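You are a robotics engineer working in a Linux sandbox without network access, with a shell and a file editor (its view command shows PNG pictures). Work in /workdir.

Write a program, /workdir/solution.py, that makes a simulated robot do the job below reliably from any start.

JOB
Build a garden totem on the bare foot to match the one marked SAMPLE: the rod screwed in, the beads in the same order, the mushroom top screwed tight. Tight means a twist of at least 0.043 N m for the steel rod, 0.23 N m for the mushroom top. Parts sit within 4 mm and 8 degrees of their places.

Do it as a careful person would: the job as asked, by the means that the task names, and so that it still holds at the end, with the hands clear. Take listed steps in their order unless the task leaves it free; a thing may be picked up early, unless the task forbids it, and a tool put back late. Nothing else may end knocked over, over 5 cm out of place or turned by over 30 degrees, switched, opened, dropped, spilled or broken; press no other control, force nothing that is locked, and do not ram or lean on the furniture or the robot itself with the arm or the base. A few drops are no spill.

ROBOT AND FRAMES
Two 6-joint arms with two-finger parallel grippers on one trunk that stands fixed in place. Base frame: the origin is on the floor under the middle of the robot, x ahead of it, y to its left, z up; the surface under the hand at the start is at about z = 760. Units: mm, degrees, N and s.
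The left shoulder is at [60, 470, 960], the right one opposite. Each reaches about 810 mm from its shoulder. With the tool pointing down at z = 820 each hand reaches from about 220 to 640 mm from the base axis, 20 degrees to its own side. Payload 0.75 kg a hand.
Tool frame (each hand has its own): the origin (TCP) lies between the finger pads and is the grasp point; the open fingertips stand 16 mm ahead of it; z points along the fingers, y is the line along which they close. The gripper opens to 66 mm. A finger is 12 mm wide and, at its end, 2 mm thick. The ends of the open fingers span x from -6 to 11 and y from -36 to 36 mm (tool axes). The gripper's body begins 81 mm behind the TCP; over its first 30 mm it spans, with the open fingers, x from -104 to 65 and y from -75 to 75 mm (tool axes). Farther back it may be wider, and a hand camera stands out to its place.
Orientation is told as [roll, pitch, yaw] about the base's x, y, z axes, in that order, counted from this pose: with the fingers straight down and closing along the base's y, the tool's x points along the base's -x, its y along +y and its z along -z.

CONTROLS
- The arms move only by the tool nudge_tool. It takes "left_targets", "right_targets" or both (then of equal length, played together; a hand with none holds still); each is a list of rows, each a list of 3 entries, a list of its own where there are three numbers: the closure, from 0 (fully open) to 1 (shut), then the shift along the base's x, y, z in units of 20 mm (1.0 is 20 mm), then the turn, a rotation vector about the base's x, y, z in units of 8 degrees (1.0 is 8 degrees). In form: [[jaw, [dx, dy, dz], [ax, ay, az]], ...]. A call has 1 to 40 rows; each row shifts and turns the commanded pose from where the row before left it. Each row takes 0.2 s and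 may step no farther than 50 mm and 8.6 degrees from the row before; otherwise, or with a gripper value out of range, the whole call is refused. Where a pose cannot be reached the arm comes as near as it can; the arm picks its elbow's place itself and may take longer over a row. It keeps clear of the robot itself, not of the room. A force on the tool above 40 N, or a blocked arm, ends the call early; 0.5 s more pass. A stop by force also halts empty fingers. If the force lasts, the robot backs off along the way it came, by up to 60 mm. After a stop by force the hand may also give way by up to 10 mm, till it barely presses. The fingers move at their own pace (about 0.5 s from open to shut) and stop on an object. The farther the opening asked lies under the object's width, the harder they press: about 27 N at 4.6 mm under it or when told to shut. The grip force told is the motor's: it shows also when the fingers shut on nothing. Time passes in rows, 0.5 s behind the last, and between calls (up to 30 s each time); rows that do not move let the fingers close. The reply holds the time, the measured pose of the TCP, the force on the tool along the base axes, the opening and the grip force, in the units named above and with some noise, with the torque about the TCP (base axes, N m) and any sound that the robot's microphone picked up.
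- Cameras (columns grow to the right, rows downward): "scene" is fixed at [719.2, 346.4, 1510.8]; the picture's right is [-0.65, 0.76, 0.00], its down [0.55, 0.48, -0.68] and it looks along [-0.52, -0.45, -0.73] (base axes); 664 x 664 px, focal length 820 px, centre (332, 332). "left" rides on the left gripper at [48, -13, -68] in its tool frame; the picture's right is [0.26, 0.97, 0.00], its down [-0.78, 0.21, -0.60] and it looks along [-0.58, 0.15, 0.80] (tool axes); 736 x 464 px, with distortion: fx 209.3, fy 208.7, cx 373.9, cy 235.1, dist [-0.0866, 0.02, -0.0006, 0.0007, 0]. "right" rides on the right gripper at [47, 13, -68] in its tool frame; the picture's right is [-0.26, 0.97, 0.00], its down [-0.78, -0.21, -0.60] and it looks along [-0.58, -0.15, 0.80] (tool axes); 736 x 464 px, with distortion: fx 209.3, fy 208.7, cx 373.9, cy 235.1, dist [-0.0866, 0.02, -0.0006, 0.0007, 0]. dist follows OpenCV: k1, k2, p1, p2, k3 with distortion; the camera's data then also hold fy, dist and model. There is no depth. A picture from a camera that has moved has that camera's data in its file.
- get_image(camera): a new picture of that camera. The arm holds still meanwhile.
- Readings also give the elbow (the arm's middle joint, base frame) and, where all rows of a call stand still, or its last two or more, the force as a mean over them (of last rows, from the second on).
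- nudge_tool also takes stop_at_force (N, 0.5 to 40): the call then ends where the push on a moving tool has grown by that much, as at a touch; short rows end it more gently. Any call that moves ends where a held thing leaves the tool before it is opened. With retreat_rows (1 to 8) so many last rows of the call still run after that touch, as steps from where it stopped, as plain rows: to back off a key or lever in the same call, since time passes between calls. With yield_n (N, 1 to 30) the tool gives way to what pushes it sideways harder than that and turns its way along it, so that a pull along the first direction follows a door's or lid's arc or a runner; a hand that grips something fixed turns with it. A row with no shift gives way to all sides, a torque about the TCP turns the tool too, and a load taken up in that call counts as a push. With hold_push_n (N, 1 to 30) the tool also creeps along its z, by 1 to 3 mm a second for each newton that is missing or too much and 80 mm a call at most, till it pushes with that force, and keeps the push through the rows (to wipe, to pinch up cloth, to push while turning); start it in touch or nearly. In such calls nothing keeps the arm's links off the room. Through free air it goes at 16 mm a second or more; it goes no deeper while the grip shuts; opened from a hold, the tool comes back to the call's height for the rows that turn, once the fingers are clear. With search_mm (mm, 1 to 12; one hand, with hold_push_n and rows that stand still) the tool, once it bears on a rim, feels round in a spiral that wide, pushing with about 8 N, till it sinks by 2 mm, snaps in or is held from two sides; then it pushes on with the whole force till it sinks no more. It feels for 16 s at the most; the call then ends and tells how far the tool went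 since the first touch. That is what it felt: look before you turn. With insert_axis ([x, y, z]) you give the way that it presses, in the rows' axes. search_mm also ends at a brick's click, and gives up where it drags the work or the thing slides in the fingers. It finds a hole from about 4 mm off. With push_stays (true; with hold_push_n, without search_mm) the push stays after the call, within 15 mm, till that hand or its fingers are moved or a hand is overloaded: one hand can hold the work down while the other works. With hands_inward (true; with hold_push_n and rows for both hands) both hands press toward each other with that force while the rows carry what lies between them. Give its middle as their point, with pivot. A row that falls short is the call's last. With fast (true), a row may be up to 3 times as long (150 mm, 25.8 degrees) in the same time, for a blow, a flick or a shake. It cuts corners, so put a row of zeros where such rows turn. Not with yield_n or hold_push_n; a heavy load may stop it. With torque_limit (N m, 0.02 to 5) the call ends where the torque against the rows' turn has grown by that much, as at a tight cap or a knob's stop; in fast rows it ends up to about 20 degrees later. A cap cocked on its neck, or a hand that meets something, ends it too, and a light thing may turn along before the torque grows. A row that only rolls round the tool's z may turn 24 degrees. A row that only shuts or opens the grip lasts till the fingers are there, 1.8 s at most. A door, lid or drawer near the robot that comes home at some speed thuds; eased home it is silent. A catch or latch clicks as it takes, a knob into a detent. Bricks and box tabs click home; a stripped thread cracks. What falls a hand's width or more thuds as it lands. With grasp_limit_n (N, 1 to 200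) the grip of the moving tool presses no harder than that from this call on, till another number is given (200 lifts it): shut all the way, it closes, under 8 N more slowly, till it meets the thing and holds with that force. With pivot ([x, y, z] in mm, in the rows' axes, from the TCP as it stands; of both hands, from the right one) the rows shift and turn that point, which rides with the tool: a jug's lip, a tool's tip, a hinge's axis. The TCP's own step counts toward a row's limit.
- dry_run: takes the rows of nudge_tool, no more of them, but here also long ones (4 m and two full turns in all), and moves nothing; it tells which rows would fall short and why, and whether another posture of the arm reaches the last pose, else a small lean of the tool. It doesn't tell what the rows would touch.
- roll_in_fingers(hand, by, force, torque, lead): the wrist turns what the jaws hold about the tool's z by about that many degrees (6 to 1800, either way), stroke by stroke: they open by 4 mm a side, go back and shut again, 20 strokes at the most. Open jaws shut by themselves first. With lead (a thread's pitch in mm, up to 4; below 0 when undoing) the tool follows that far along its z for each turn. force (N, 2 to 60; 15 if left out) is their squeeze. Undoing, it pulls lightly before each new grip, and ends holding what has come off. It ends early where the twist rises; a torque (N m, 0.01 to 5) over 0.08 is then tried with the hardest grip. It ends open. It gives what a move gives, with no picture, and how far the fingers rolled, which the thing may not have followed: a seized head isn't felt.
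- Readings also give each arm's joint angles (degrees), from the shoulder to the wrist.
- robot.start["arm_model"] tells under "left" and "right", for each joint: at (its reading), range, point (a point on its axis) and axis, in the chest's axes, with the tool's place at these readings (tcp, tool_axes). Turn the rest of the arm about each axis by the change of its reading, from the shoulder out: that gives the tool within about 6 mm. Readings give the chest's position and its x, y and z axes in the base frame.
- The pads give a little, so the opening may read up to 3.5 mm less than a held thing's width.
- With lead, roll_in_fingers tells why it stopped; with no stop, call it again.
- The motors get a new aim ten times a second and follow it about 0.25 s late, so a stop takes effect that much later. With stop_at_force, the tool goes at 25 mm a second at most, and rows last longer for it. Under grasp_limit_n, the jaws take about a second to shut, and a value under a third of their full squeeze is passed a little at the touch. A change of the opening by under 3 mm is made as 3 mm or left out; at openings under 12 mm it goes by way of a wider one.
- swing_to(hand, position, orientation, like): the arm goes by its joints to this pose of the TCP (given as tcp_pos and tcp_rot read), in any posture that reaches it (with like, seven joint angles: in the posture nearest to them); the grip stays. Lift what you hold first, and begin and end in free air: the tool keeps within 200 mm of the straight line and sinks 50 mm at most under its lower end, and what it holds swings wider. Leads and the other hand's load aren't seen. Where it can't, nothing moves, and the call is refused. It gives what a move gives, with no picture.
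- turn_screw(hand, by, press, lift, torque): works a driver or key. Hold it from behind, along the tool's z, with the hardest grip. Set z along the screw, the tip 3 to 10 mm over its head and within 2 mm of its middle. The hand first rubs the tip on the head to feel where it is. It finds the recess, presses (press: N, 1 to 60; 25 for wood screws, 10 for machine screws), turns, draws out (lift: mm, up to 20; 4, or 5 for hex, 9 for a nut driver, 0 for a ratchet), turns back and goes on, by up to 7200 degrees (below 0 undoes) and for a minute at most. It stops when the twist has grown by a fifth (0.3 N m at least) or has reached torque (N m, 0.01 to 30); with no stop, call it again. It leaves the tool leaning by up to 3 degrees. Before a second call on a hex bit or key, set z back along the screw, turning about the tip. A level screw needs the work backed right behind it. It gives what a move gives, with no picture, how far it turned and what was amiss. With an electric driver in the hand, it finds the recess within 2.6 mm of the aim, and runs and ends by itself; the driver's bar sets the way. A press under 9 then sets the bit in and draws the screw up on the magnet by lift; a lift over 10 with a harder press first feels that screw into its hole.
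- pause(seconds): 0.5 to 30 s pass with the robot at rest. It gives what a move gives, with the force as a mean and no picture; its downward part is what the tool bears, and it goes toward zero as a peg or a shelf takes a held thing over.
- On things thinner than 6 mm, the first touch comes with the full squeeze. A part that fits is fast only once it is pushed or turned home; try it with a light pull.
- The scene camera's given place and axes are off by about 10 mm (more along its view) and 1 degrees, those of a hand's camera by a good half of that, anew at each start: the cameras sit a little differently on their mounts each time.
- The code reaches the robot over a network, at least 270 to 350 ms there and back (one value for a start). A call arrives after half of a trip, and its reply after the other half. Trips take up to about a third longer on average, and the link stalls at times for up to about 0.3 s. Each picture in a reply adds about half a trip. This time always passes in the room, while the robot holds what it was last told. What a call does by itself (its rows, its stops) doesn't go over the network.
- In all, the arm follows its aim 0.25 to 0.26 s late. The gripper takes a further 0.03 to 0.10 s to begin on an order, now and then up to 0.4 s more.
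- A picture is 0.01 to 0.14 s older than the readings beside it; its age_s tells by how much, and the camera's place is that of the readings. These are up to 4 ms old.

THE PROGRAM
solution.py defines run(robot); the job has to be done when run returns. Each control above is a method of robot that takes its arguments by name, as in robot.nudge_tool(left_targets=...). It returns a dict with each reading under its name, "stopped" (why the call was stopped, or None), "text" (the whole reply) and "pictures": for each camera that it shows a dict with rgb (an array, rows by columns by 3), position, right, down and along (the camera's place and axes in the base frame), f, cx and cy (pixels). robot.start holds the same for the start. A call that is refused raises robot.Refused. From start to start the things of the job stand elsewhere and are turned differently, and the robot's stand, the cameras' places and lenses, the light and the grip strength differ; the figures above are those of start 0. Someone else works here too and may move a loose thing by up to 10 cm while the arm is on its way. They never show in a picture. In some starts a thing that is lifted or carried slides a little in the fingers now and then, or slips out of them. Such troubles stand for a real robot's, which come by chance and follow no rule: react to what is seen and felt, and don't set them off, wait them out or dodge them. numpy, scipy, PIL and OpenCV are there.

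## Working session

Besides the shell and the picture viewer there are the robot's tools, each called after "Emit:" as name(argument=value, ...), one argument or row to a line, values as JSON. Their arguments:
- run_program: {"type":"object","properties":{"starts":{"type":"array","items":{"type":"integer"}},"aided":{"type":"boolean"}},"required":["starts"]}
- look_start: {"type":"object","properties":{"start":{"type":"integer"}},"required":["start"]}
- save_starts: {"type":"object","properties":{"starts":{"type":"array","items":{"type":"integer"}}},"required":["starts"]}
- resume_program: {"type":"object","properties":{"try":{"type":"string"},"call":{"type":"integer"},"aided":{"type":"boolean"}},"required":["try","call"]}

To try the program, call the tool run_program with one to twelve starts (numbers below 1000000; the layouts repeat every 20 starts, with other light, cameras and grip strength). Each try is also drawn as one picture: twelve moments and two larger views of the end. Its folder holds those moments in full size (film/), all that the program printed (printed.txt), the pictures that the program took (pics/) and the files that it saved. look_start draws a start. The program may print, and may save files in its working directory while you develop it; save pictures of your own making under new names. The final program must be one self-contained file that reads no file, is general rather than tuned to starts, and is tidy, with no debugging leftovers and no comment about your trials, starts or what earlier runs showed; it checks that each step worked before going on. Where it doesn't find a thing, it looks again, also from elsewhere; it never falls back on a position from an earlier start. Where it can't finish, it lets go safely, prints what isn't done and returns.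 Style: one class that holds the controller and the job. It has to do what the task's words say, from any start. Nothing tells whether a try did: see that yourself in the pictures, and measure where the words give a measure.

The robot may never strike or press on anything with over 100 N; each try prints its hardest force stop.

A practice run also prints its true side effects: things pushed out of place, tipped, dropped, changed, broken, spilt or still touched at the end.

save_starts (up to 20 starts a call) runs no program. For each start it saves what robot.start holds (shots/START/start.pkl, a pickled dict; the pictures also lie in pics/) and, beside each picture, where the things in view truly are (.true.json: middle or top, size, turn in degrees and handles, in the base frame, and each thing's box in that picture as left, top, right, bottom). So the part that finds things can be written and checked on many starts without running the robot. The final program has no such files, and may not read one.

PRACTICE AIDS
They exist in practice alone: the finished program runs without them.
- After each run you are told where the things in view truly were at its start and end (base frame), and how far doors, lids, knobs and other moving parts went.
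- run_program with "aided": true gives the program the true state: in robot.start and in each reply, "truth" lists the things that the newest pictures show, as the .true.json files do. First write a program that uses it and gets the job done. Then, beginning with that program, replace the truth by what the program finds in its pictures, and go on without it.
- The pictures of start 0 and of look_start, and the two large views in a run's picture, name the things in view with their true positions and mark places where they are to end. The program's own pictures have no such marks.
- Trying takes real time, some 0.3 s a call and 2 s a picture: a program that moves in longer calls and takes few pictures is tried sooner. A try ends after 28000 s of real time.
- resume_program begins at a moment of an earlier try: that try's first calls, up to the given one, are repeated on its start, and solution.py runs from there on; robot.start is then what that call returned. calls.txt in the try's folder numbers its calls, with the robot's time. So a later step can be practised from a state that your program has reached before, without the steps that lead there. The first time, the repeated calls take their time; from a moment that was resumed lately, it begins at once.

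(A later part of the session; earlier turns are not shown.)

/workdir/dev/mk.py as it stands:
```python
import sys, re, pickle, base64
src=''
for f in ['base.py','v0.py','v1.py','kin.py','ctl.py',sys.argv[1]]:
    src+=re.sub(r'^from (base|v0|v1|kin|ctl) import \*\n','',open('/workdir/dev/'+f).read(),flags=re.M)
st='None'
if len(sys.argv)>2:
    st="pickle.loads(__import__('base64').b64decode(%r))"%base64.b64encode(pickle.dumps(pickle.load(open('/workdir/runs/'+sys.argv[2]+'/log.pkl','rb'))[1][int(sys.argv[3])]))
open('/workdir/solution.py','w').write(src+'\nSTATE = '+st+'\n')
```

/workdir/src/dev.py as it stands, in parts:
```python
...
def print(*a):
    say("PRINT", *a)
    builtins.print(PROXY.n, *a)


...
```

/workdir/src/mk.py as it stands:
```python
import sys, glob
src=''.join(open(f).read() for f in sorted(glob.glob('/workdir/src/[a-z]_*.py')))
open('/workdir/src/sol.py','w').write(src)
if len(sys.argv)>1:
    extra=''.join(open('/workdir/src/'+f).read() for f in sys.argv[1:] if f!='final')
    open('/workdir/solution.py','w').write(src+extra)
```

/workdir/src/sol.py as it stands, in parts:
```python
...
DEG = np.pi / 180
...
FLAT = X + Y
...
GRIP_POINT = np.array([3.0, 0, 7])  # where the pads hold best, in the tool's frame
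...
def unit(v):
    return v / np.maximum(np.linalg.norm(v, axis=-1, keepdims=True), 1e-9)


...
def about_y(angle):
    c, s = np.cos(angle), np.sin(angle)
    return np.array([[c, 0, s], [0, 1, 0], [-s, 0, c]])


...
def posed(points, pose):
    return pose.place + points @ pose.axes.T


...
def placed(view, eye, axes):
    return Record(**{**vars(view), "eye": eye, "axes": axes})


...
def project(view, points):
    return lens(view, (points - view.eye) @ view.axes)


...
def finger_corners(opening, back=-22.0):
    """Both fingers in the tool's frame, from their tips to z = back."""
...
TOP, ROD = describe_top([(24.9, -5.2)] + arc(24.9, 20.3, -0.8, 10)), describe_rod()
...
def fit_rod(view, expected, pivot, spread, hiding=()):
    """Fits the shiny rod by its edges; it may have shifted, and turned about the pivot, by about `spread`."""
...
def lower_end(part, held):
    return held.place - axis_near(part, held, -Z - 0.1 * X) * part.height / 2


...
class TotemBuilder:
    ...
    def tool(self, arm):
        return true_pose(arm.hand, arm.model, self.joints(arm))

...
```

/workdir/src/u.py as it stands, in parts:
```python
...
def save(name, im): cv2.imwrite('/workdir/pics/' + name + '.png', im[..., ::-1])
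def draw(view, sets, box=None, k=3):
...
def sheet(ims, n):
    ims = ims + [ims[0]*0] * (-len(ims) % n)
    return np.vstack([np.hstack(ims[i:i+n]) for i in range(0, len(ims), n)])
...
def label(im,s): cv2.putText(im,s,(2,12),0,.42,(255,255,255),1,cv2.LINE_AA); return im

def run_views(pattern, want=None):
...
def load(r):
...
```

View /workdir/runs/021_start0/film.png

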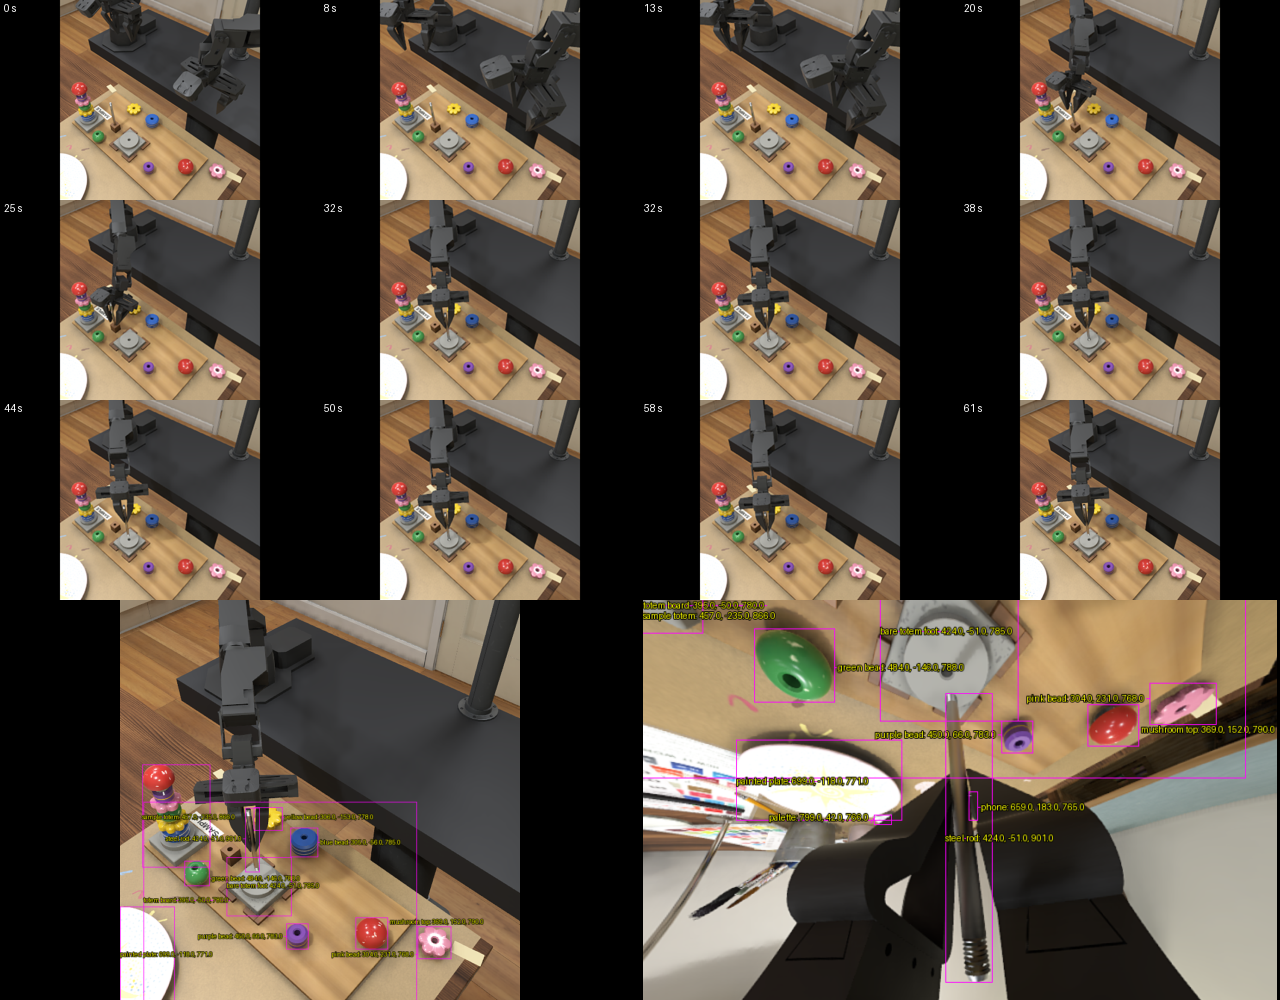

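```bash
cd /workdir/runs && cut -c1-260 021_start0/calls.txt | sed -n 13,24p; echo; cut -c1-260 021_start9/calls.txt | sed -n 7,14p; ls 021_start9/film
```

```text
13 24.9 s nudge_tool
14 25.2 s get_image
15 26.9 s nudge_tool
16 28.9 s nudge_tool
17 32.4 s nudge_tool
18 33.4 s swing_to
19 35.0 s nudge_tool
20 36.9 s nudge_tool
21 37.9 s swing_to
22 39.5 s nudge_tool
23 41.4 s nudge_tool
24 42.4 s swing_to

7 13.6 s nudge_tool
8 17.6 s nudge_tool
9 21.9 s nudge_tool
10 23.2 s nudge_tool
11 24.4 s swing_to
12 26.2 s nudge_tool
13 27.9 s nudge_tool
14 30.1 s nudge_tool
00_0s.png
01_22s.png
02_50s.png
03_71s.png
04_104s.png
05_125s.png
06_165s.png
07_196s.png
08_249s.png
09_297s.png
10_370s.png
11_435s.png
```

```bash
cd /workdir/runs && awk '$1>=255 && $1<=290' 020_start16/log.txt | cut -c1-250; grep -l "left the tool" */log.txt; grep -h "hold changed" 01[6-9]*/log.txt 020*/log.txt | cut -c1-200 | grep -v "z\[-0\.[4-9]" | head -20
```

```text
 255   540   look right q0.46 at [ 64.3 -80.6  89.7] dq [ 0.4 -0.1 -0.  -1.4  0.   2.9] foot [0. 0.] cpu 0.1 | 
 255   540   approach yellow bead -> None | true [ 66. -82.   8.] t0 y-83
 257   545   look right q0.54 at [ -24.7 -171.8  259. ] dq [ 0.4 -0.1  0.1 -1.4  0.2  3. ] foot [-0.4  0.1] cpu 0.3 | ye [ 0.1 -0.1 -0.5] t0/0 q0.70; pi [ 0.5 -0.6 -0.6] t0/0 q0.71
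 257   545   view_spot [ 66.2 -82.3   0. ] 300 0.09 -> view 
 257   545   grasp yellow bead right pose pose([ 66.1 -82.1   7.5] z[0.0, -0.0, 1.0] q0.70) true [ 66. -82.   8.] t0 y-83 q [ 46.6  67.1  37.8 -34.7  50.3  59.3] lean 39 lack 5.8 ease -2.6
 260   553   look right q0.35 at [ 58.1 -83.8 162.2] dq [ 0.4 -0.2 -0.  -1.6 -0.   3.4] foot [0. 0.] cpu 0.1 | 
 262   556   look right q0.54 at [ 62.1 -82.   82.1] dq [ 0.4 -0.2  0.1 -1.5 -0.   3.1] foot [0. 0.] cpu 0.2 | ye [-1.2  1.5  1.1] t0/0 q0.61
 264   558   look right q0.39 at [ 62.8 -79.7  46. ] dq [ 0.4 -0.2  0.1 -1.4 -0.1  3.1] foot [-1.1 -0.2] cpu 0.2 | ye [-1.8  2.3  1. ] t0/0 q0.52
 267   562   look right q0.17 at [ 62.5 -79.9  20.5] dq [ 0.3 -0.2  0.2 -1.2 -0.1  2.9] foot [-0.6 -0.1] cpu 0.4 | ye [-2.3  2.4  1. ] t0/0 q0.47
 267   562   approach yellow bead -> pose([ 61.5 -79.7  20.7] z[0.64, 0.03, -0.76]) | true [ 66. -82.   8.] t0 y-83
 269   568    # ['stopped in row 6 (right hand): the held thing left the tool; the commanded pose is now the measured one']
 269   568   pick_up yellow bead RAISED stopped in row 6 (right hand): the held thing left the tool; the commanded pose is now the measured one
 269   568 PRINT Trouble: stopped in row 6 (right hand): the held thing left the tool; the commanded pose is now the measured one
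 272   572   recover -> None 
 274   576   look right q0.51 at [-29.3 -49.8 172. ] dq [ 0.3 -0.2  0.3 -1.4  0.   2.9] foot [-0.5  0. ] cpu 0.3 | ye [ 0.1  0.8 -0.2] t0/0 q0.69
 274   576   view_spot [ 0.   0.  67.5] 190 0.44 -> view 
 274   576   sight view yellow bead pose([-0.5  0.  67.5] z[0.0, 0.0, 1.0]) [0.7 0.7 4. ] -> None | true [ 66. -83.   8.] t0 y-82
 274   576   grasp yellow bead right pose pose([ 66.1 -82.2   7.8] z[-0.0, -0.0, 1.0] q0.69) true [ 66. -83.   8.] t0 y-82 q [ 46.7  66.9  38.4 -35.1  50.1  60. ] lean 40 lack 5.5 ease -2.6
 277   584   look right q0.36 at [ 60.3 -85.4 167.9] dq [ 0.3 -0.2  0.2 -1.5  0.1  3.1] foot [0. 0.] cpu 0.1 | 
 279   588   look right q0.52 at [ 62.2 -81.5  83.5] dq [ 0.3 -0.2  0.2 -1.3  0.1  3. ] foot [0. 0.] cpu 0.2 | ye [-0.9  2.3  1.1] t0/0 q0.60
 281   590   look right q0.29 at [ 62.7 -83.2  40.2] dq [ 0.3 -0.2  0.2 -1.3 -0.   3. ] foot [-0.2  0.1] cpu 0.3 | ye [-1.4  2.6  0.7] t0/0 q0.52
 285   595   look right q0.17 at [ 62.6 -80.6  20.2] dq [ 0.3 -0.3  0.2 -1.2 -0.   2.9] foot [-0.5 -0.3] cpu 0.4 | ye [-1.9  2.7  0.8] t0/0 q0.46
 285   595   approach yellow bead -> pose([ 61.9 -80.4  20.7] z[0.64, 0.03, -0.77]) | true [ 66. -83.   8.] t0 y-82
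 287   600   pick_up yellow bead -> right | true [ 66. -82.  48.] t0 y-82
 289   604   look right q0.57 at [ -0.5  -2.5 198.5] dq [ 0.3 -0.3  0.3 -1.4  0.2  2.9] foot [-0.5 -0. ] cpu 0.2 | mu [ 0.   0.5 -0.6] t0/0 q0.84
 289   604      held yellow bead est [  0.5  -1.5 186.9] t0 true [  3.  -1. 187.] t1 y-35 foot [ 0.  0. 15.] t0 y-91 w 52.6
018_start2/log.txt
020_start1/log.txt
020_start15/log.txt
020_start16/log.txt
020_start4/log.txt
  23    45      hold changed pose([18.3 -0.  53.6] z[-0.31, 0.0, -0.95]) -> pose([18.9 -0.1 54.1] z[-0.33, -0.0, -0.94] q0.67) est [ -3.5  -1.3 116.1]
```

```bash
cd /workdir/src && cat b_cam.py
```

```text
# Cameras and edges

def make_view(picture):
    left, _, right = np.linalg.svd(np.array([picture[k] for k in ("right", "down", "along")], float).T)
    return Record(eye=np.array(picture["position"], float), axes=left @ right,
                  focal=np.array([picture["f"], picture.get("fy", picture["f"])]),
                  middle=np.array([picture["cx"], picture["cy"]]) - 0.5,
                  dist=np.array(picture.get("dist", [0] * 5), float),
                  rgb=picture["rgb"].astype(np.float32))


def placed(view, eye, axes):
    return Record(**{**vars(view), "eye": eye, "axes": axes})


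def shifted(view, step):
    return placed(view, view.eye + step[:3], turn(step[3:6]) @ view.axes)


def relative(view, origin, axes):
    """The same view, told in the frame that has this origin and these axes."""
    return placed(view, (view.eye - origin) @ axes, axes.T @ view.axes)


def lens(view, points):
    """Pixels of points given in the camera's own axes."""
    depth = np.maximum(points[..., 2], 1e-3)
    x, y = points[..., 0] / depth, points[..., 1] / depth
    k1, k2, p1, p2, k3 = view.dist
    r = np.minimum(x * x + y * y, 25.0)
    gain = 1 + r * (k1 + r * (k2 + r * k3))
    bent = [x * gain + 2 * p1 * x * y + p2 * (r + 2 * x * x), y * gain + p1 * (r + 2 * y * y) + 2 * p2 * x * y]
    return np.stack(bent, -1) * view.focal + view.middle


def project(view, points):
    return lens(view, (points - view.eye) @ view.axes)


def rays(view, pixels):
    way = np.c_[(pixels - view.middle) / view.focal, np.ones(len(pixels))]
    for _ in range(8):
        r = (way[:, :2] ** 2).sum(1, keepdims=True)
        way[:, :2] -= (lens(view, way) - pixels) / view.focal / (1 + r * (3 * view.dist[0] + 5 * view.dist[1] * r))
    return unit(way @ view.axes.T)


def in_picture(view, pixels, border=3):
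    return ((pixels > border) & (pixels < np.array(view.rgb.shape[1::-1]) - 1 - border)).all(-1)


def pick_up_colours(image, pixels):
    flat = pixels.reshape(len(pixels), -1, 2).astype(np.float32)
    found = cv2.remap(image, flat, None, cv2.INTER_LINEAR, borderMode=cv2.BORDER_REPLICATE)
    return found.reshape(pixels.shape[:-1] + image.shape[2:])


def tone(colour):
    """Brightness, redness against blue and greenness, all as logarithms."""
    red, green, blue = np.moveaxis(np.log(np.maximum(colour, 0) + 0.08), -1, 0)
    return np.stack([(red + green + blue) / 3, red - blue, green - (red + blue) / 2], -1)


def alike(tone_a, tone_b, sharpness=0.5):
    return np.exp(-sharpness * (((tone_a - tone_b) / TONE_SPREAD) ** 2).sum(-1))


def solid(corners, paint=None, sunk=0.0, edged=True):
    """A convex body. It shows through what lies less than `sunk` before it."""
    hull = ConvexHull(corners)
    face, k = np.nonzero(hull.neighbors > np.arange(len(hull.neighbors))[:, None])
    middle = corners.mean(0)
    return Record(ends=corners[np.stack([hull.simplices[face, (k + 1) % 3], hull.simplices[face, (k + 2) % 3]])],
                  sides=hull.equations[np.stack([face, hull.neighbors[face, k]])],
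                  walls=np.unique(hull.equations.round(5), axis=0), paint=paint, sunk=sunk, edged=edged,
                  corners=corners, middle=middle, radius=np.linalg.norm(corners - middle, axis=1).max())


def cast(solids, eye, ways):
    """For each ray, the index of the first solid it meets (or -1) and how much that face looks up."""
    nearest, which, upward = np.full(len(ways), np.inf), np.full(len(ways), -1), np.ones(len(ways))
    for index, body in enumerate(solids):
        toward = body.middle - eye
        near = np.nonzero(toward @ toward - np.maximum(ways @ toward, 0) ** 2 < body.radius ** 2)[0]
        if not len(near):
            continue
        rate = ways[near] @ body.walls[:, :3].T
        depth = -(body.walls @ np.r_[eye, 1]) / np.where(np.abs(rate) < 1e-9, 1e-9, rate)
        entering = np.where(rate < 0, depth, -np.inf)
        enter, leave = entering.max(1), np.where(rate >= 0, depth, np.inf).min(1)
        hit = (enter < leave) & (enter > 0) & (enter - body.sunk < nearest[near])
        nearest[near[hit]], which[near[hit]] = enter[hit] - body.sunk, index
        upward[near[hit]] = body.walls[entering.argmax(1)[hit], 2]
    return which, upward


def edges_at(view, points, outward, **more):
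    """Those outline points that lie in the picture, with their pixels and outward normals there."""
    pixels = project(view, points)
    along = unit(project(view, points + 0.05 * np.cross(unit(points - view.eye), outward)) - pixels)
    normals = along[:, ::-1] * [1, -1]
    normals *= np.sign(((project(view, points + 0.05 * outward) - pixels) * normals).sum(1))[:, None]
    seen = in_picture(view, pixels) & ((points - view.eye) @ view.axes[:, 2] > 10)
    return subset(Record(points=points, pixels=pixels, normals=normals, **more), seen)


def subset(edges, keep):
    return Record(**{name: value[keep] for name, value in vars(edges).items()})


def outline(solids, view, gap=3.0):
    """Points, `gap` pixels apart, on the visible outlines, with the colours expected on both sides."""
    points, outward, owner = [], [], []
    for index, body in enumerate(solids):
        facing = body.sides @ np.r_[view.eye, 1] > 0
        start, end = body.ends[:, (facing[0] != facing[1]) & body.edged]
        toward = (start + end) / 2 - view.eye
        across = np.cross(end - start, toward)
        size = np.linalg.norm(across, axis=1) / np.maximum((toward ** 2).sum(1), 900) * view.focal[0] / gap
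        passed = np.r_[0, np.cumsum(size)]
        marks = np.arange(0.5, passed[-1])
        k = np.searchsorted(passed, marks) - 1
        points.append(start[k] + ((marks - passed[k]) / size[k])[:, None] * (end - start)[k])
        outward.append(unit(across[k]) * np.sign(((points[-1] - body.middle) * across[k]).sum(1))[:, None])
        owner += [index] * len(k)
    edges = edges_at(view, np.concatenate(points), np.concatenate(outward), owner=np.array(owner, int))
    (inner, inner_up), (outer, outer_up), (beyond, _) = (
        cast(solids, view.eye, rays(view, edges.pixels + step * edges.normals)) for step in (-0.8, 0.8, 2.5))
    paints = np.array([PAINT[body.paint] for body in solids] + [PAINT[None]], float)
    edges.inside, edges.outside = (paints[which] * (SHADE + (1 - SHADE) * np.clip(up, 0, 1)[:, None])
                                   for which, up in ((inner, inner_up), (outer, outer_up)))
    edges.behind = outer
    return subset(edges, (inner == edges.owner) & (outer != inner) & (outer == beyond))


def cross_sections(image, edges, reach):
    """The picture across each edge point, in half pixels from `reach` + 2 inside to as far outside."""
    line = edges.pixels[:, None] + np.arange(-reach - 2, reach + 2.1, 0.5)[:, None] * edges.normals[:, None]
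    along = edges.normals[:, None, ::-1] * [1, -1]
    return sum(pick_up_colours(image, line + k * along) for k in (-1, 0, 1)) / 3


def slopes(sections):
    return (sections[:, 4:] + 2 * sections[:, 3:-1] - 2 * sections[:, 1:-3] - sections[:, :-4]) / 4


def best_steps(slope, full, trust):
    """Offsets and weights of the four likeliest steps in each cross section."""
    before, here, after = slope[:, 1:-3], slope[:, 2:-2], slope[:, 3:-1]
    offsets = (np.arange(here.shape[1]) - (here.shape[1] - 1) / 2) / 2
    offsets = offsets + np.clip((before - after) / np.minimum(before + after - 2 * here, -1e-9), -1, 1) / 4
    weights = np.where((here >= before) & (here > after), np.clip(here / full, 0, 1) * trust, 0)
    order = np.argsort(-weights, 1)[:, :4]
    return np.take_along_axis(offsets, order, 1), np.take_along_axis(weights, order, 1)


def fit_edges(edges, steps, pixels_for, state, prior, blurs):
    """Moves the state so that the edge points meet their steps; returns it, its covariance, the weights."""
    offsets, strengths = steps
    rows, probe = np.arange(len(offsets)), 1e-3 * np.sqrt(np.diag(prior))
    firmness = np.linalg.inv(prior)

    def offset_for(x):
        return ((pixels_for(x) - edges.pixels) * edges.normals).sum(1)

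    def match(now, blur):
        misses = offsets - now[:, None]
        weights = strengths / (1 + (misses / blur) ** 2) ** 2
        best = weights.argmax(1)
        return misses[rows, best], weights[rows, best]

    for blur in blurs:
        now = offset_for(state)
        jacobian = np.stack([offset_for(state + step) - now for step in np.diag(probe)], 1) / probe
        miss, weight = match(now, blur)
        weighted = jacobian.T * weight / max(blur, 1.0) ** 2
        covariance = np.linalg.inv(weighted @ jacobian + firmness)
        state = state + covariance @ (weighted @ miss - firmness @ state)
    return state, covariance, match(offset_for(state), 1.0)[1]


FIT_STAGES = ((8, (4, 3, 2, 1.5)), (3, (1.2, 0.8, 0.6, 0.6)))  # reach and blurs, in pixels


# The fingers

def finger_corners(opening, back=-22.0):
    """Both fingers in the tool's frame, from their tips to z = back."""
    share = (16 - back) / 38
    tip = box((-1.0, 8.8), (0.05, 1.95), (16,))
    root = tip + share * (box((-14.4, 16.6), (3.7, 18.4), (-22,)) - tip)
    finger = np.r_[tip, root] + Y * opening / 2
    return finger, finger * [1, -1, 1]


def find_mount(view, opening):
    """Corrects a view, told in the tool's frame, by where the dark fingers show in it."""
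    fingers = [solid(corners) for corners in finger_corners(opening)]
    light = view.rgb.max(-1)

    def finger_edges(step):
        found = outline(fingers, shifted(view, step))
        return subset(found, (found.points[:, 2] > -20) & (found.behind < 0))

    some = subset(finger_edges(np.zeros(6)), slice(None, None, 4))
    shifts = box(*[np.arange(-15, 15.1, 1.5)] * 3)
    soft = np.clip(cv2.GaussianBlur(light, (0, 0), 1.5), 50, 110)
    pixels = project(view, some.points - shifts[:, None])
    contrast = pick_up_colours(soft, pixels + 3 * some.normals) - pick_up_colours(soft, pixels - 3 * some.normals)
    state = np.r_[shifts[contrast.mean(1).argmax()], 0, 0, 0]
    for reach, blurs in FIT_STAGES:
        edges = finger_edges(state)
        sections = cross_sections(light, edges, reach)
        steps = best_steps(slopes(sections), 20, np.clip((100 - sections[:, :-8]) / 40, 0, 1))
        state = fit_edges(edges, steps, lambda x: project(shifted(view, x), edges.points), state,
                          np.diag(np.repeat([6, 0.006], 3) ** 2), blurs)[0]
    return shifted(view, state)


# The board

def board_solids():
    """The foot's four solids first, then the board's wood, then the rest."""
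    rounded = np.concatenate([corner + lathe([(2.4, 0), (2.4, 15.6), (1.7, 17.3), (0.6, 18)], 8)
                              for corner in box((-37.5, 37.5), (-37.5, 37.5), (0,))])
    disc = lathe([(32, 18), (32, FOOT_HEIGHT - 0.2)])
    stack = lathe([(25, FOOT_HEIGHT), (26, 65), (25, 180), (12, SAMPLE_HEIGHT)], 16)
    solids = [solid(rounded, "stone"), solid(disc, "stone"),
              solid(lathe([(32, FOOT_HEIGHT - 0.2), (32, FOOT_HEIGHT)]), "stone", 0.5),
              solid(lathe([(4.35, 28.2), (4.35, 28.3)], 20), "hole", 5),
              solid(box(*zip(BOARD_MIN, BOARD_MAX), (-BOARD_THICKNESS, 0)), "wood"),
              solid(box((-400, 500), (-500, 500), (-20, -BOARD_THICKNESS)), "paper", edged=False),
              solid(box((-40.2, -15.9), (-228, -142.2), (0, 0.3)), "label"),
              solid(rounded + SAMPLE, "stone"), solid(disc + SAMPLE, "stone"), solid(stack + SAMPLE, edged=False),
              solid(box((-12.6, 12.6), (-12.6, 12.6), (0, 30)) + HOLDER, "brown")]
    for corner in box((-1, 1), (-1, 1), (1,)):
        solids += [solid(box((13.1, 51), (41, 51), (0, 6.2)) * corner, "brown"),
                   solid(box((41, 51), (13.1, 41), (0, 6.2)) * corner, "brown")]
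    return solids


BOARD, FOOT_SOLIDS, WOOD, SAMPLE_STACK = board_solids(), 4, 4, 9
ROD_SOCKETS = [BOARD[1].corners, BOARD[10].corners]


def measure_white(view):
    """The colour of the foot's grey in this picture, judged by the board's wood; None if little shows."""
    pixels = box(range(4, view.rgb.shape[1], 8), range(4, view.rgb.shape[0], 8), (0,))[:, :2]
    colours = pick_up_colours(view.rgb, pixels)[cast(BOARD, view.eye, rays(view, pixels))[0] == WOOD]
    red, green, blue = colours.T
    wood = colours[(red > 90) & (red > 1.2 * blue) & (red < 1.6 * green)]
    return np.median(wood, 0) / PAINT["wood"] if len(wood) > 40 else None


def board_edges(view, solids, gap=3.0, contrast=0.08):
    edges = outline(solids, view, gap)
    known = np.array([body.paint is not None for body in solids] + [False])[edges.behind]
    return subset(edges, known & (np.abs(edges.inside - edges.outside).max(1) > contrast))


def guess_board_poses(view, count=4):
    """Likely places and turns of the board, for a view told in the base frame."""
    cell, reach = 4.0, 32
    xs, ys = np.arange(60, 900, cell), np.arange(-600, 600, cell)
    ground = box(xs, ys, (BOARD_LEVEL + 10,)).reshape(len(xs), len(ys), 3)
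    pixels = project(view, ground)
    colours = pick_up_colours(cv2.GaussianBlur(view.rgb, (0, 0), 0.8), pixels)
    seen = in_picture(view, pixels) & (colours.max(-1) > 60)
    redness = np.where(seen, tone(colours / 170)[..., 1], np.median(tone(colours[seen] / 170)[:, 1]))
    patch = box(*[np.arange(-reach, reach + 1) * cell] * 2, (0,))
    ring = (np.linalg.norm(patch, axis=1) < 75).reshape(2 * reach + 1, -1)
    scores = []
    for yaw in np.arange(0, 90, 7.5) * DEG:
        paints = cast(BOARD[:WOOD + 1] + BOARD[-8:], 2000 * Z, unit(patch @ about_z(yaw) - 2000 * Z))[0]
        stone = (paints < FOOT_SOLIDS).reshape(ring.shape)
        pattern = (stone[ring].mean() - stone) * ring
        scores.append(cv2.filter2D(np.clip(redness, *np.percentile(redness[seen], [2, 80])), -1, pattern))
    best, yaws, guesses = np.max(scores, 0), np.argmax(scores, 0) * 7.5 * DEG, []
    for _ in range(count):
        spot = np.unravel_index(best.argmax(), best.shape)
        guesses += [np.r_[ground[spot][:2], BOARD_LEVEL, wrap(yaws[spot] + k * np.pi / 2)] for k in range(4)]
        best[np.linalg.norm(ground - ground[spot], axis=-1) < 60] = -np.inf
    return guesses


def search_board(view, rounds=6):
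    """A rough correction of a view that may be some degrees off, by random trials, and its merit."""
    edges = board_edges(view, BOARD, 4, 0.2)
    if len(edges.points) < 30:
        return np.zeros(6), 0.0
    inside, outside = tone(edges.inside), tone(edges.outside)
    tones = tone(cv2.GaussianBlur(view.rgb, (0, 0), 1.5) / view.white).astype(np.float32)
    chance, spread = np.random.default_rng(0), np.repeat([8, 0.06], 3)
    trials = chance.normal(size=(200 * rounds, 6)) * spread
    for _ in range(rounds):
        pixels = lens(view, (edges.points - view.eye - trials[:, None, :3]) @ (turn(trials[:, 3:]) @ view.axes))
        inner, outer = (pick_up_colours(tones, pixels + step * edges.normals) for step in (-3, 3))
        agreement = (alike(inner, inside, 0.25) * alike(outer, outside, 0.25)
                     - alike(inner, outside, 0.25) * alike(outer, inside, 0.25))
        merit = agreement.mean(1) - 0.002 * ((trials / spread) ** 2).sum(1)
        best = trials[np.argsort(-merit)[:25]]
        scatter = np.cov(best.T) * 0.4 + np.diag((spread * 0.05) ** 2)
        trials = np.r_[best, best[chance.integers(0, 12, 300)] + chance.multivariate_normal(np.zeros(6), scatter, 300)]
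    return best[0], merit.max()


def fit_board(view, solids, step, prior):
    """Fits the view's correction (six numbers) and the loose foot's shift and turn in its cleats (three)."""
    state, covariance, weights = np.r_[step, 0, 0, 0], prior, np.zeros(0)

    def pixels_for(x):
        on_foot = (edges.owner < FOOT_SOLIDS)[:, None]
        return project(shifted(view, x), np.where(on_foot, edges.points @ about_z(-x[8]) + x[6:] * FLAT, edges.points))

    for reach, blurs in FIT_STAGES:
        edges = board_edges(shifted(view, state), solids)
        if len(edges.points) < 10:
            break
        edges.pixels = pixels_for(state)
        sections = cross_sections(view.rgb, edges, reach) / view.white
        change = edges.outside - edges.inside
        change = unit(change - 0.7 * change.mean(1, keepdims=True))
        change -= 0.5 * change.mean(1, keepdims=True)
        tones = tone(sections)
        trust = (alike(tones[:, :-8], tone(edges.inside)[:, None], 0.25)
                 * alike(tones[:, 8:], tone(edges.outside)[:, None], 0.25))
        steps = best_steps(slopes((sections * change[:, None]).sum(-1)), 0.03, trust)
        state, covariance, weights = fit_edges(edges, steps, pixels_for, state, prior, blurs)
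        weights = weights[np.median(sections.max(-1), 1) > 0.35]
    return state, covariance, weights.sum() / (len(weights) + 40)
```

```bash
cd /workdir/src && cat > t20.py <<'EOF'
from u import *
R=run_views('021_*',lambda r:r.part=='steel rod')
ims=[]
for r in R:
    if (r.tag.split(':')[0].endswith(('/6','/12')) and r.n in (20,21,22,23,24,34,37,41,43,35,45,49)) or r.tag in('021/3:18','021/3:17','021/18:18','021/18:17','021/0:33','021/3:28'):
        v=load(r); h=Record(**r.held); end=posed(lower_end(ROD,h),v.tool); c=project(v,end).astype(int)
        ims.append(label(draw(v,[[project(v,end)]],(c[0]-50,c[1]-45,c[0]+50,c[1]+55),3),r.tag+' z%.0f'%end[2]))
print(len(ims)); save('a',sheet(ims[:15],5))
EOF
python3 mk.py && python3 t20.py
```

```text
11
```

View /workdir/pics/a.png

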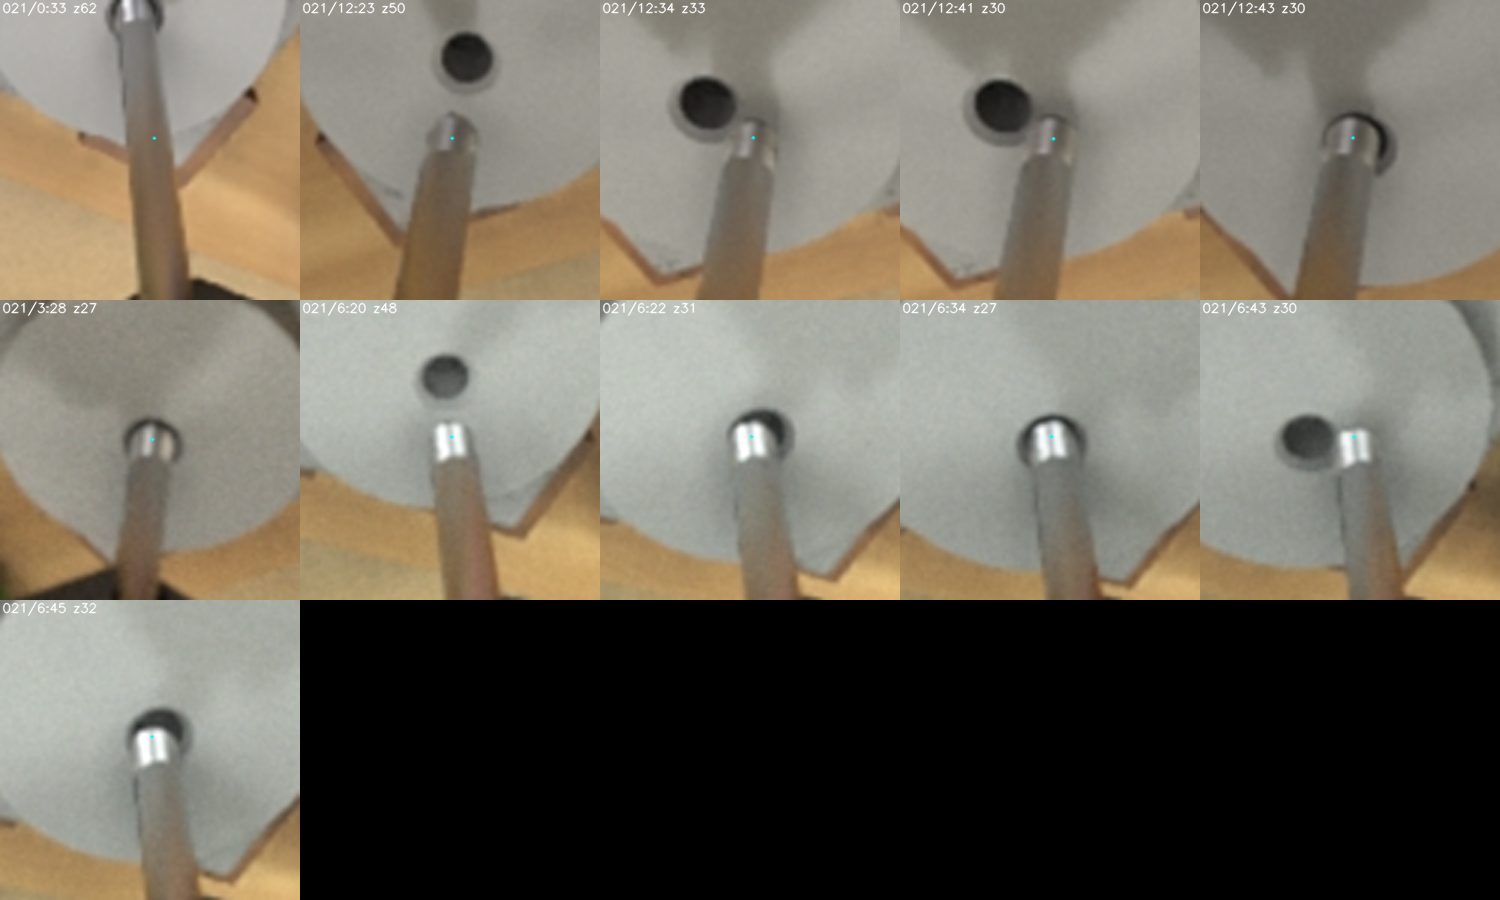

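```bash
cd /workdir/src && cat > t21.py <<'EOF'
from u import *
np.set_printoptions(precision=1)
R=run_views('021_*',lambda r:r.part=='steel rod' and r.quality>.33)
rng=np.random.default_rng(1)
for r in R:
    v=load(r); h=Record(**r.held); w=placed(v,*r.mount); out=[]
    for piv in (0,-7,7):
        T=about_y(piv*DEG); g=Record(place=GRIP_POINT+T@(h.place-GRIP_POINT),axes=T@h.axes)
        s=fit_rod(w,g,GRIP_POINT,np.array([1,.5,2,.02,.08,.02]),finger_corners(r.opening,-45.))
        d=v.tool.axes@(lower_end(ROD,s)-lower_end(ROD,h)); o=unit(v.tool.axes[:,2]*FLAT)
        out.append('%s q%.2f'%(np.array([d@o,d@np.cross(Z,o),d[2]]),s.quality))
    print(r.tag,'z%.0f'%posed(lower_end(ROD,h),v.tool)[2],*out)
EOF
python3 t21.py
```

```text
021/0:33 z62 [-3.9 -0.5  0.1] q0.57 [-3.3 -0.6  0.2] q0.57 [-3.4 -1.4  0.1] q0.31
021/12:23 z50 [-1.1  0.1  0.3] q0.64 [-0.1  0.1 -0.4] q0.77 [-1.3  0.1  0.3] q0.64
021/12:25 z33 [-1.1  0.1  0.5] q0.63 [2.7 0.3 4. ] q0.70 [-3.5 -0.2 -2. ] q0.61
021/12:32 z27 [-0.4  0.1 -0.2] q0.78 [-0.3  0.1 -0.2] q0.77 [-1.2 -0.  -1. ] q0.77
021/12:34 z33 [2.8 0.2 4.4] q0.76 [2.9 0.2 4.5] q0.75 [-1.  -0.4 -2.2] q0.71
021/12:41 z30 [0.2 0.1 0.2] q0.74 [2.9 0.4 4.5] q0.69 [-1.7 -0.1 -2. ] q0.71
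021/12:43 z30 [-0.5  0.  -1. ] q0.75 [-0.3  0.  -1.2] q0.75 [-0.6 -0.  -0.9] q0.75
021/12:53 z27 [ 1.3  0.2 -0.9] q0.71 [ 1.4  0.2 -0.8] q0.73 [ 0.4  0.1 -1.8] q0.64
021/12:58 z50 [ 7.3  0.3 -0.3] q0.74 [ 7.5  0.3 -0.5] q0.74 [ 7.2  0.3 -0.1] q0.74
021/12:60 z50 [-0.4  0.   0.2] q0.64 [-0.2  0.1 -0. ] q0.63 [-0.5  0.   0.4] q0.63
021/12:62 z33 [-0.7 -0.  -3.7] q0.70 [3.2 0.3 3.1] q0.74 [-0.9 -0.1 -3.5] q0.69
021/12:73 z26 [ 0.8  0.2 -0.8] q0.77 [ 1.   0.2 -0.6] q0.76 [ 0.1  0.1 -2.3] q0.75
021/12:75 z35 [4.  0.1 1.6] q0.69 [4.3 0.1 2. ] q0.69 [-2.2 -0.9 -2.2] q0.46
021/12:82 z29 [ 1.6  0.2 -1.2] q0.71 [3.5 0.3 3.5] q0.71 [-2.5 -0.4 -2.1] q0.52
021/12:84 z33 [ 1.4  0.1 -1.5] q0.73 [3.1 0.3 1.4] q0.73 [-3.  -0.2 -1.8] q0.52
021/12:94 z26 [ 1.   0.2 -0.8] q0.78 [ 1.2  0.2 -1.1] q0.77 [-0.3  0.1 -1.5] q0.65
021/12:96 z33 [ 3.1  0.3 -1.6] q0.75 [ 2.6  0.3 -1. ] q0.63 [-0.3 -0.2 -1.9] q0.57
021/12:103 z27 [ 1.7  0.2 -0.6] q0.78 [ 1.9  0.3 -0.8] q0.77 [ 0.1  0.1 -1.2] q0.65
021/12:105 z34 [ 3.5  0.2 -1.5] q0.74 [ 3.9  0.3 -1.2] q0.74 [-2.7 -0.6 -1.8] q0.46
021/12:117 z26 [ 1.7  0.2 -0.9] q0.78 [ 1.8  0.3 -1. ] q0.78 [ 1.   0.2 -2.2] q0.76
021/12:119 z31 [ 2.4  0.3 -1.2] q0.75 [ 2.9  0.3 -1.5] q0.75 [-2.  -0.1 -3.1] q0.62
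021/12:129 z28 [ 1.8  0.2 -1. ] q0.75 [ 1.9  0.2 -1.2] q0.75 [-1.9 -0.4 -3. ] q0.60
021/12:131 z33 [ 0.2  0.2 -0.9] q0.75 [2.4 0.3 4. ] q0.70 [-1.7  0.1 -1.3] q0.71
021/12:139 z33 [-0.   0.2 -0.6] q0.74 [2.7 0.3 3.8] q0.70 [-2.  0. -2.] q0.69
021/12:141 z51 [-0.2  0.1 -0.6] q0.73 [2.4 0.3 4. ] q0.68 [-0.4  0.1 -0.4] q0.74
021/18:19 z49 [ 0.6 -0.3  0.1] q0.79 [ 2.2 -0.4  1.7] q0.77 [ 0.2 -0.2 -0.2] q0.80
021/18:21 z33 [-0.  -0.3  1.1] q0.74 [ 2.3 -0.5  3.1] q0.69 [-3.5  0.2 -0.9] q0.69
021/18:33 z27 [-0.  -0.3 -0.1] q0.73 [ 0.4 -0.3 -0.2] q0.73 [-1.1 -0.2 -0.8] q0.72
021/18:35 z28 [ 0.8 -0.6  0.4] q0.74 [ 1.2 -0.6 -0.1] q0.74 [-0.4 -0.5 -0.3] q0.74
021/18:47 z28 [-0.8 -0.4 -0.9] q0.76 [ 0.3 -0.4  0.1] q0.77 [-1.  -0.4 -0.5] q0.76
021/3:19 z48 [ 0.6  0.1 -0.6] q0.57 [2.4 0.4 0.1] q0.51 [ 0.1  0.  -0.2] q0.60
021/3:21 z32 [-2.2 -0.5 -1.7] q0.57 [ 0.8  0.2 -0.4] q0.61 [-3.7 -0.9 -2.5] q0.49
021/3:28 z27 [-0.7  0.2 -1.4] q0.61 [-0.8  0.1 -1.2] q0.59 [-1.3  0.  -2.1] q0.59
021/6:20 z48 [ 0.1 -0.3  1. ] q0.83 [ 0.4 -0.3  0.8] q0.83 [-0.1 -0.2  1.3] q0.84
021/6:22 z31 [-1.9 -0.1  0.2] q0.58 [ 0.5 -0.3  0.4] q0.74 [-2.4 -0.   0.6] q0.58
021/6:34 z27 [-0.  -0.2  0.6] q0.73 [ 0.1 -0.2  0.6] q0.73 [-1.6  0.  -0.2] q0.69
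021/6:36 z33 [-0.5 -0.3  0.8] q0.56 [ 1.2 -0.5  1.7] q0.55 [-1.5 -0.2  0.2] q0.55
021/6:43 z30 [ 0.4 -0.2 -0.2] q0.73 [ 1.4 -0.3  0.9] q0.76 [ 0.2 -0.1  0.1] q0.73
021/6:45 z32 [-0.5 -0.1 -0.8] q0.68 [ 1.5 -0.4  0.4] q0.77 [-1.7  0.1 -0.7] q0.60
021/6:55 z27 [-0.7 -0.1 -0.5] q0.71 [ 0.6 -0.3  0.4] q0.72 [-1.1 -0.1 -0.1] q0.70
021/6:57 z31 [ 0.2  0.3 -0.5] q0.58 [ 3.3 -0.   0.6] q0.76 [-0.4  0.4 -0.4] q0.58
021/6:69 z27 [-0.3 -0.1 -0.8] q0.67 [ 1.4 -0.3  0.1] q0.72 [-0.3 -0.1 -0.4] q0.69
021/6:71 z32 [-1.7  0.2 -1.4] q0.58 [-1.4  0.2 -1.6] q0.57 [-2.1  0.3 -1.1] q0.57
021/6:80 z27 [ 0.3 -0.1 -0.8] q0.71 [ 1.2 -0.2  0.2] q0.72 [ 0.  -0.1 -0.5] q0.71
021/6:82 z31 [-3.7  0.6 -2. ] q0.61 [ 1.  -0.3  0.2] q0.72 [-3.3  0.4 -2.4] q0.66
021/6:90 z27 [-1.5 -0.   0.7] q0.56 [ 0.9 -0.3  0.3] q0.73 [-1.3 -0.  -0.5] q0.65
021/6:92 z31 [ 0.5 -0.  -1. ] q0.71 [ 1.8 -0.2 -0.4] q0.73 [-4.6  0.7 -1.9] q0.55
021/6:103 z28 [ 0.7 -0.2 -0.6] q0.70 [ 1.9 -0.4  0.2] q0.70 [ 0.2 -0.1 -0.3] q0.67
021/6:105 z50 [ 4.4 -0.1 -0.1] q0.79 [ 4.5 -0.1 -0.4] q0.79 [ 4.2 -0.1 -0.3] q0.79
```

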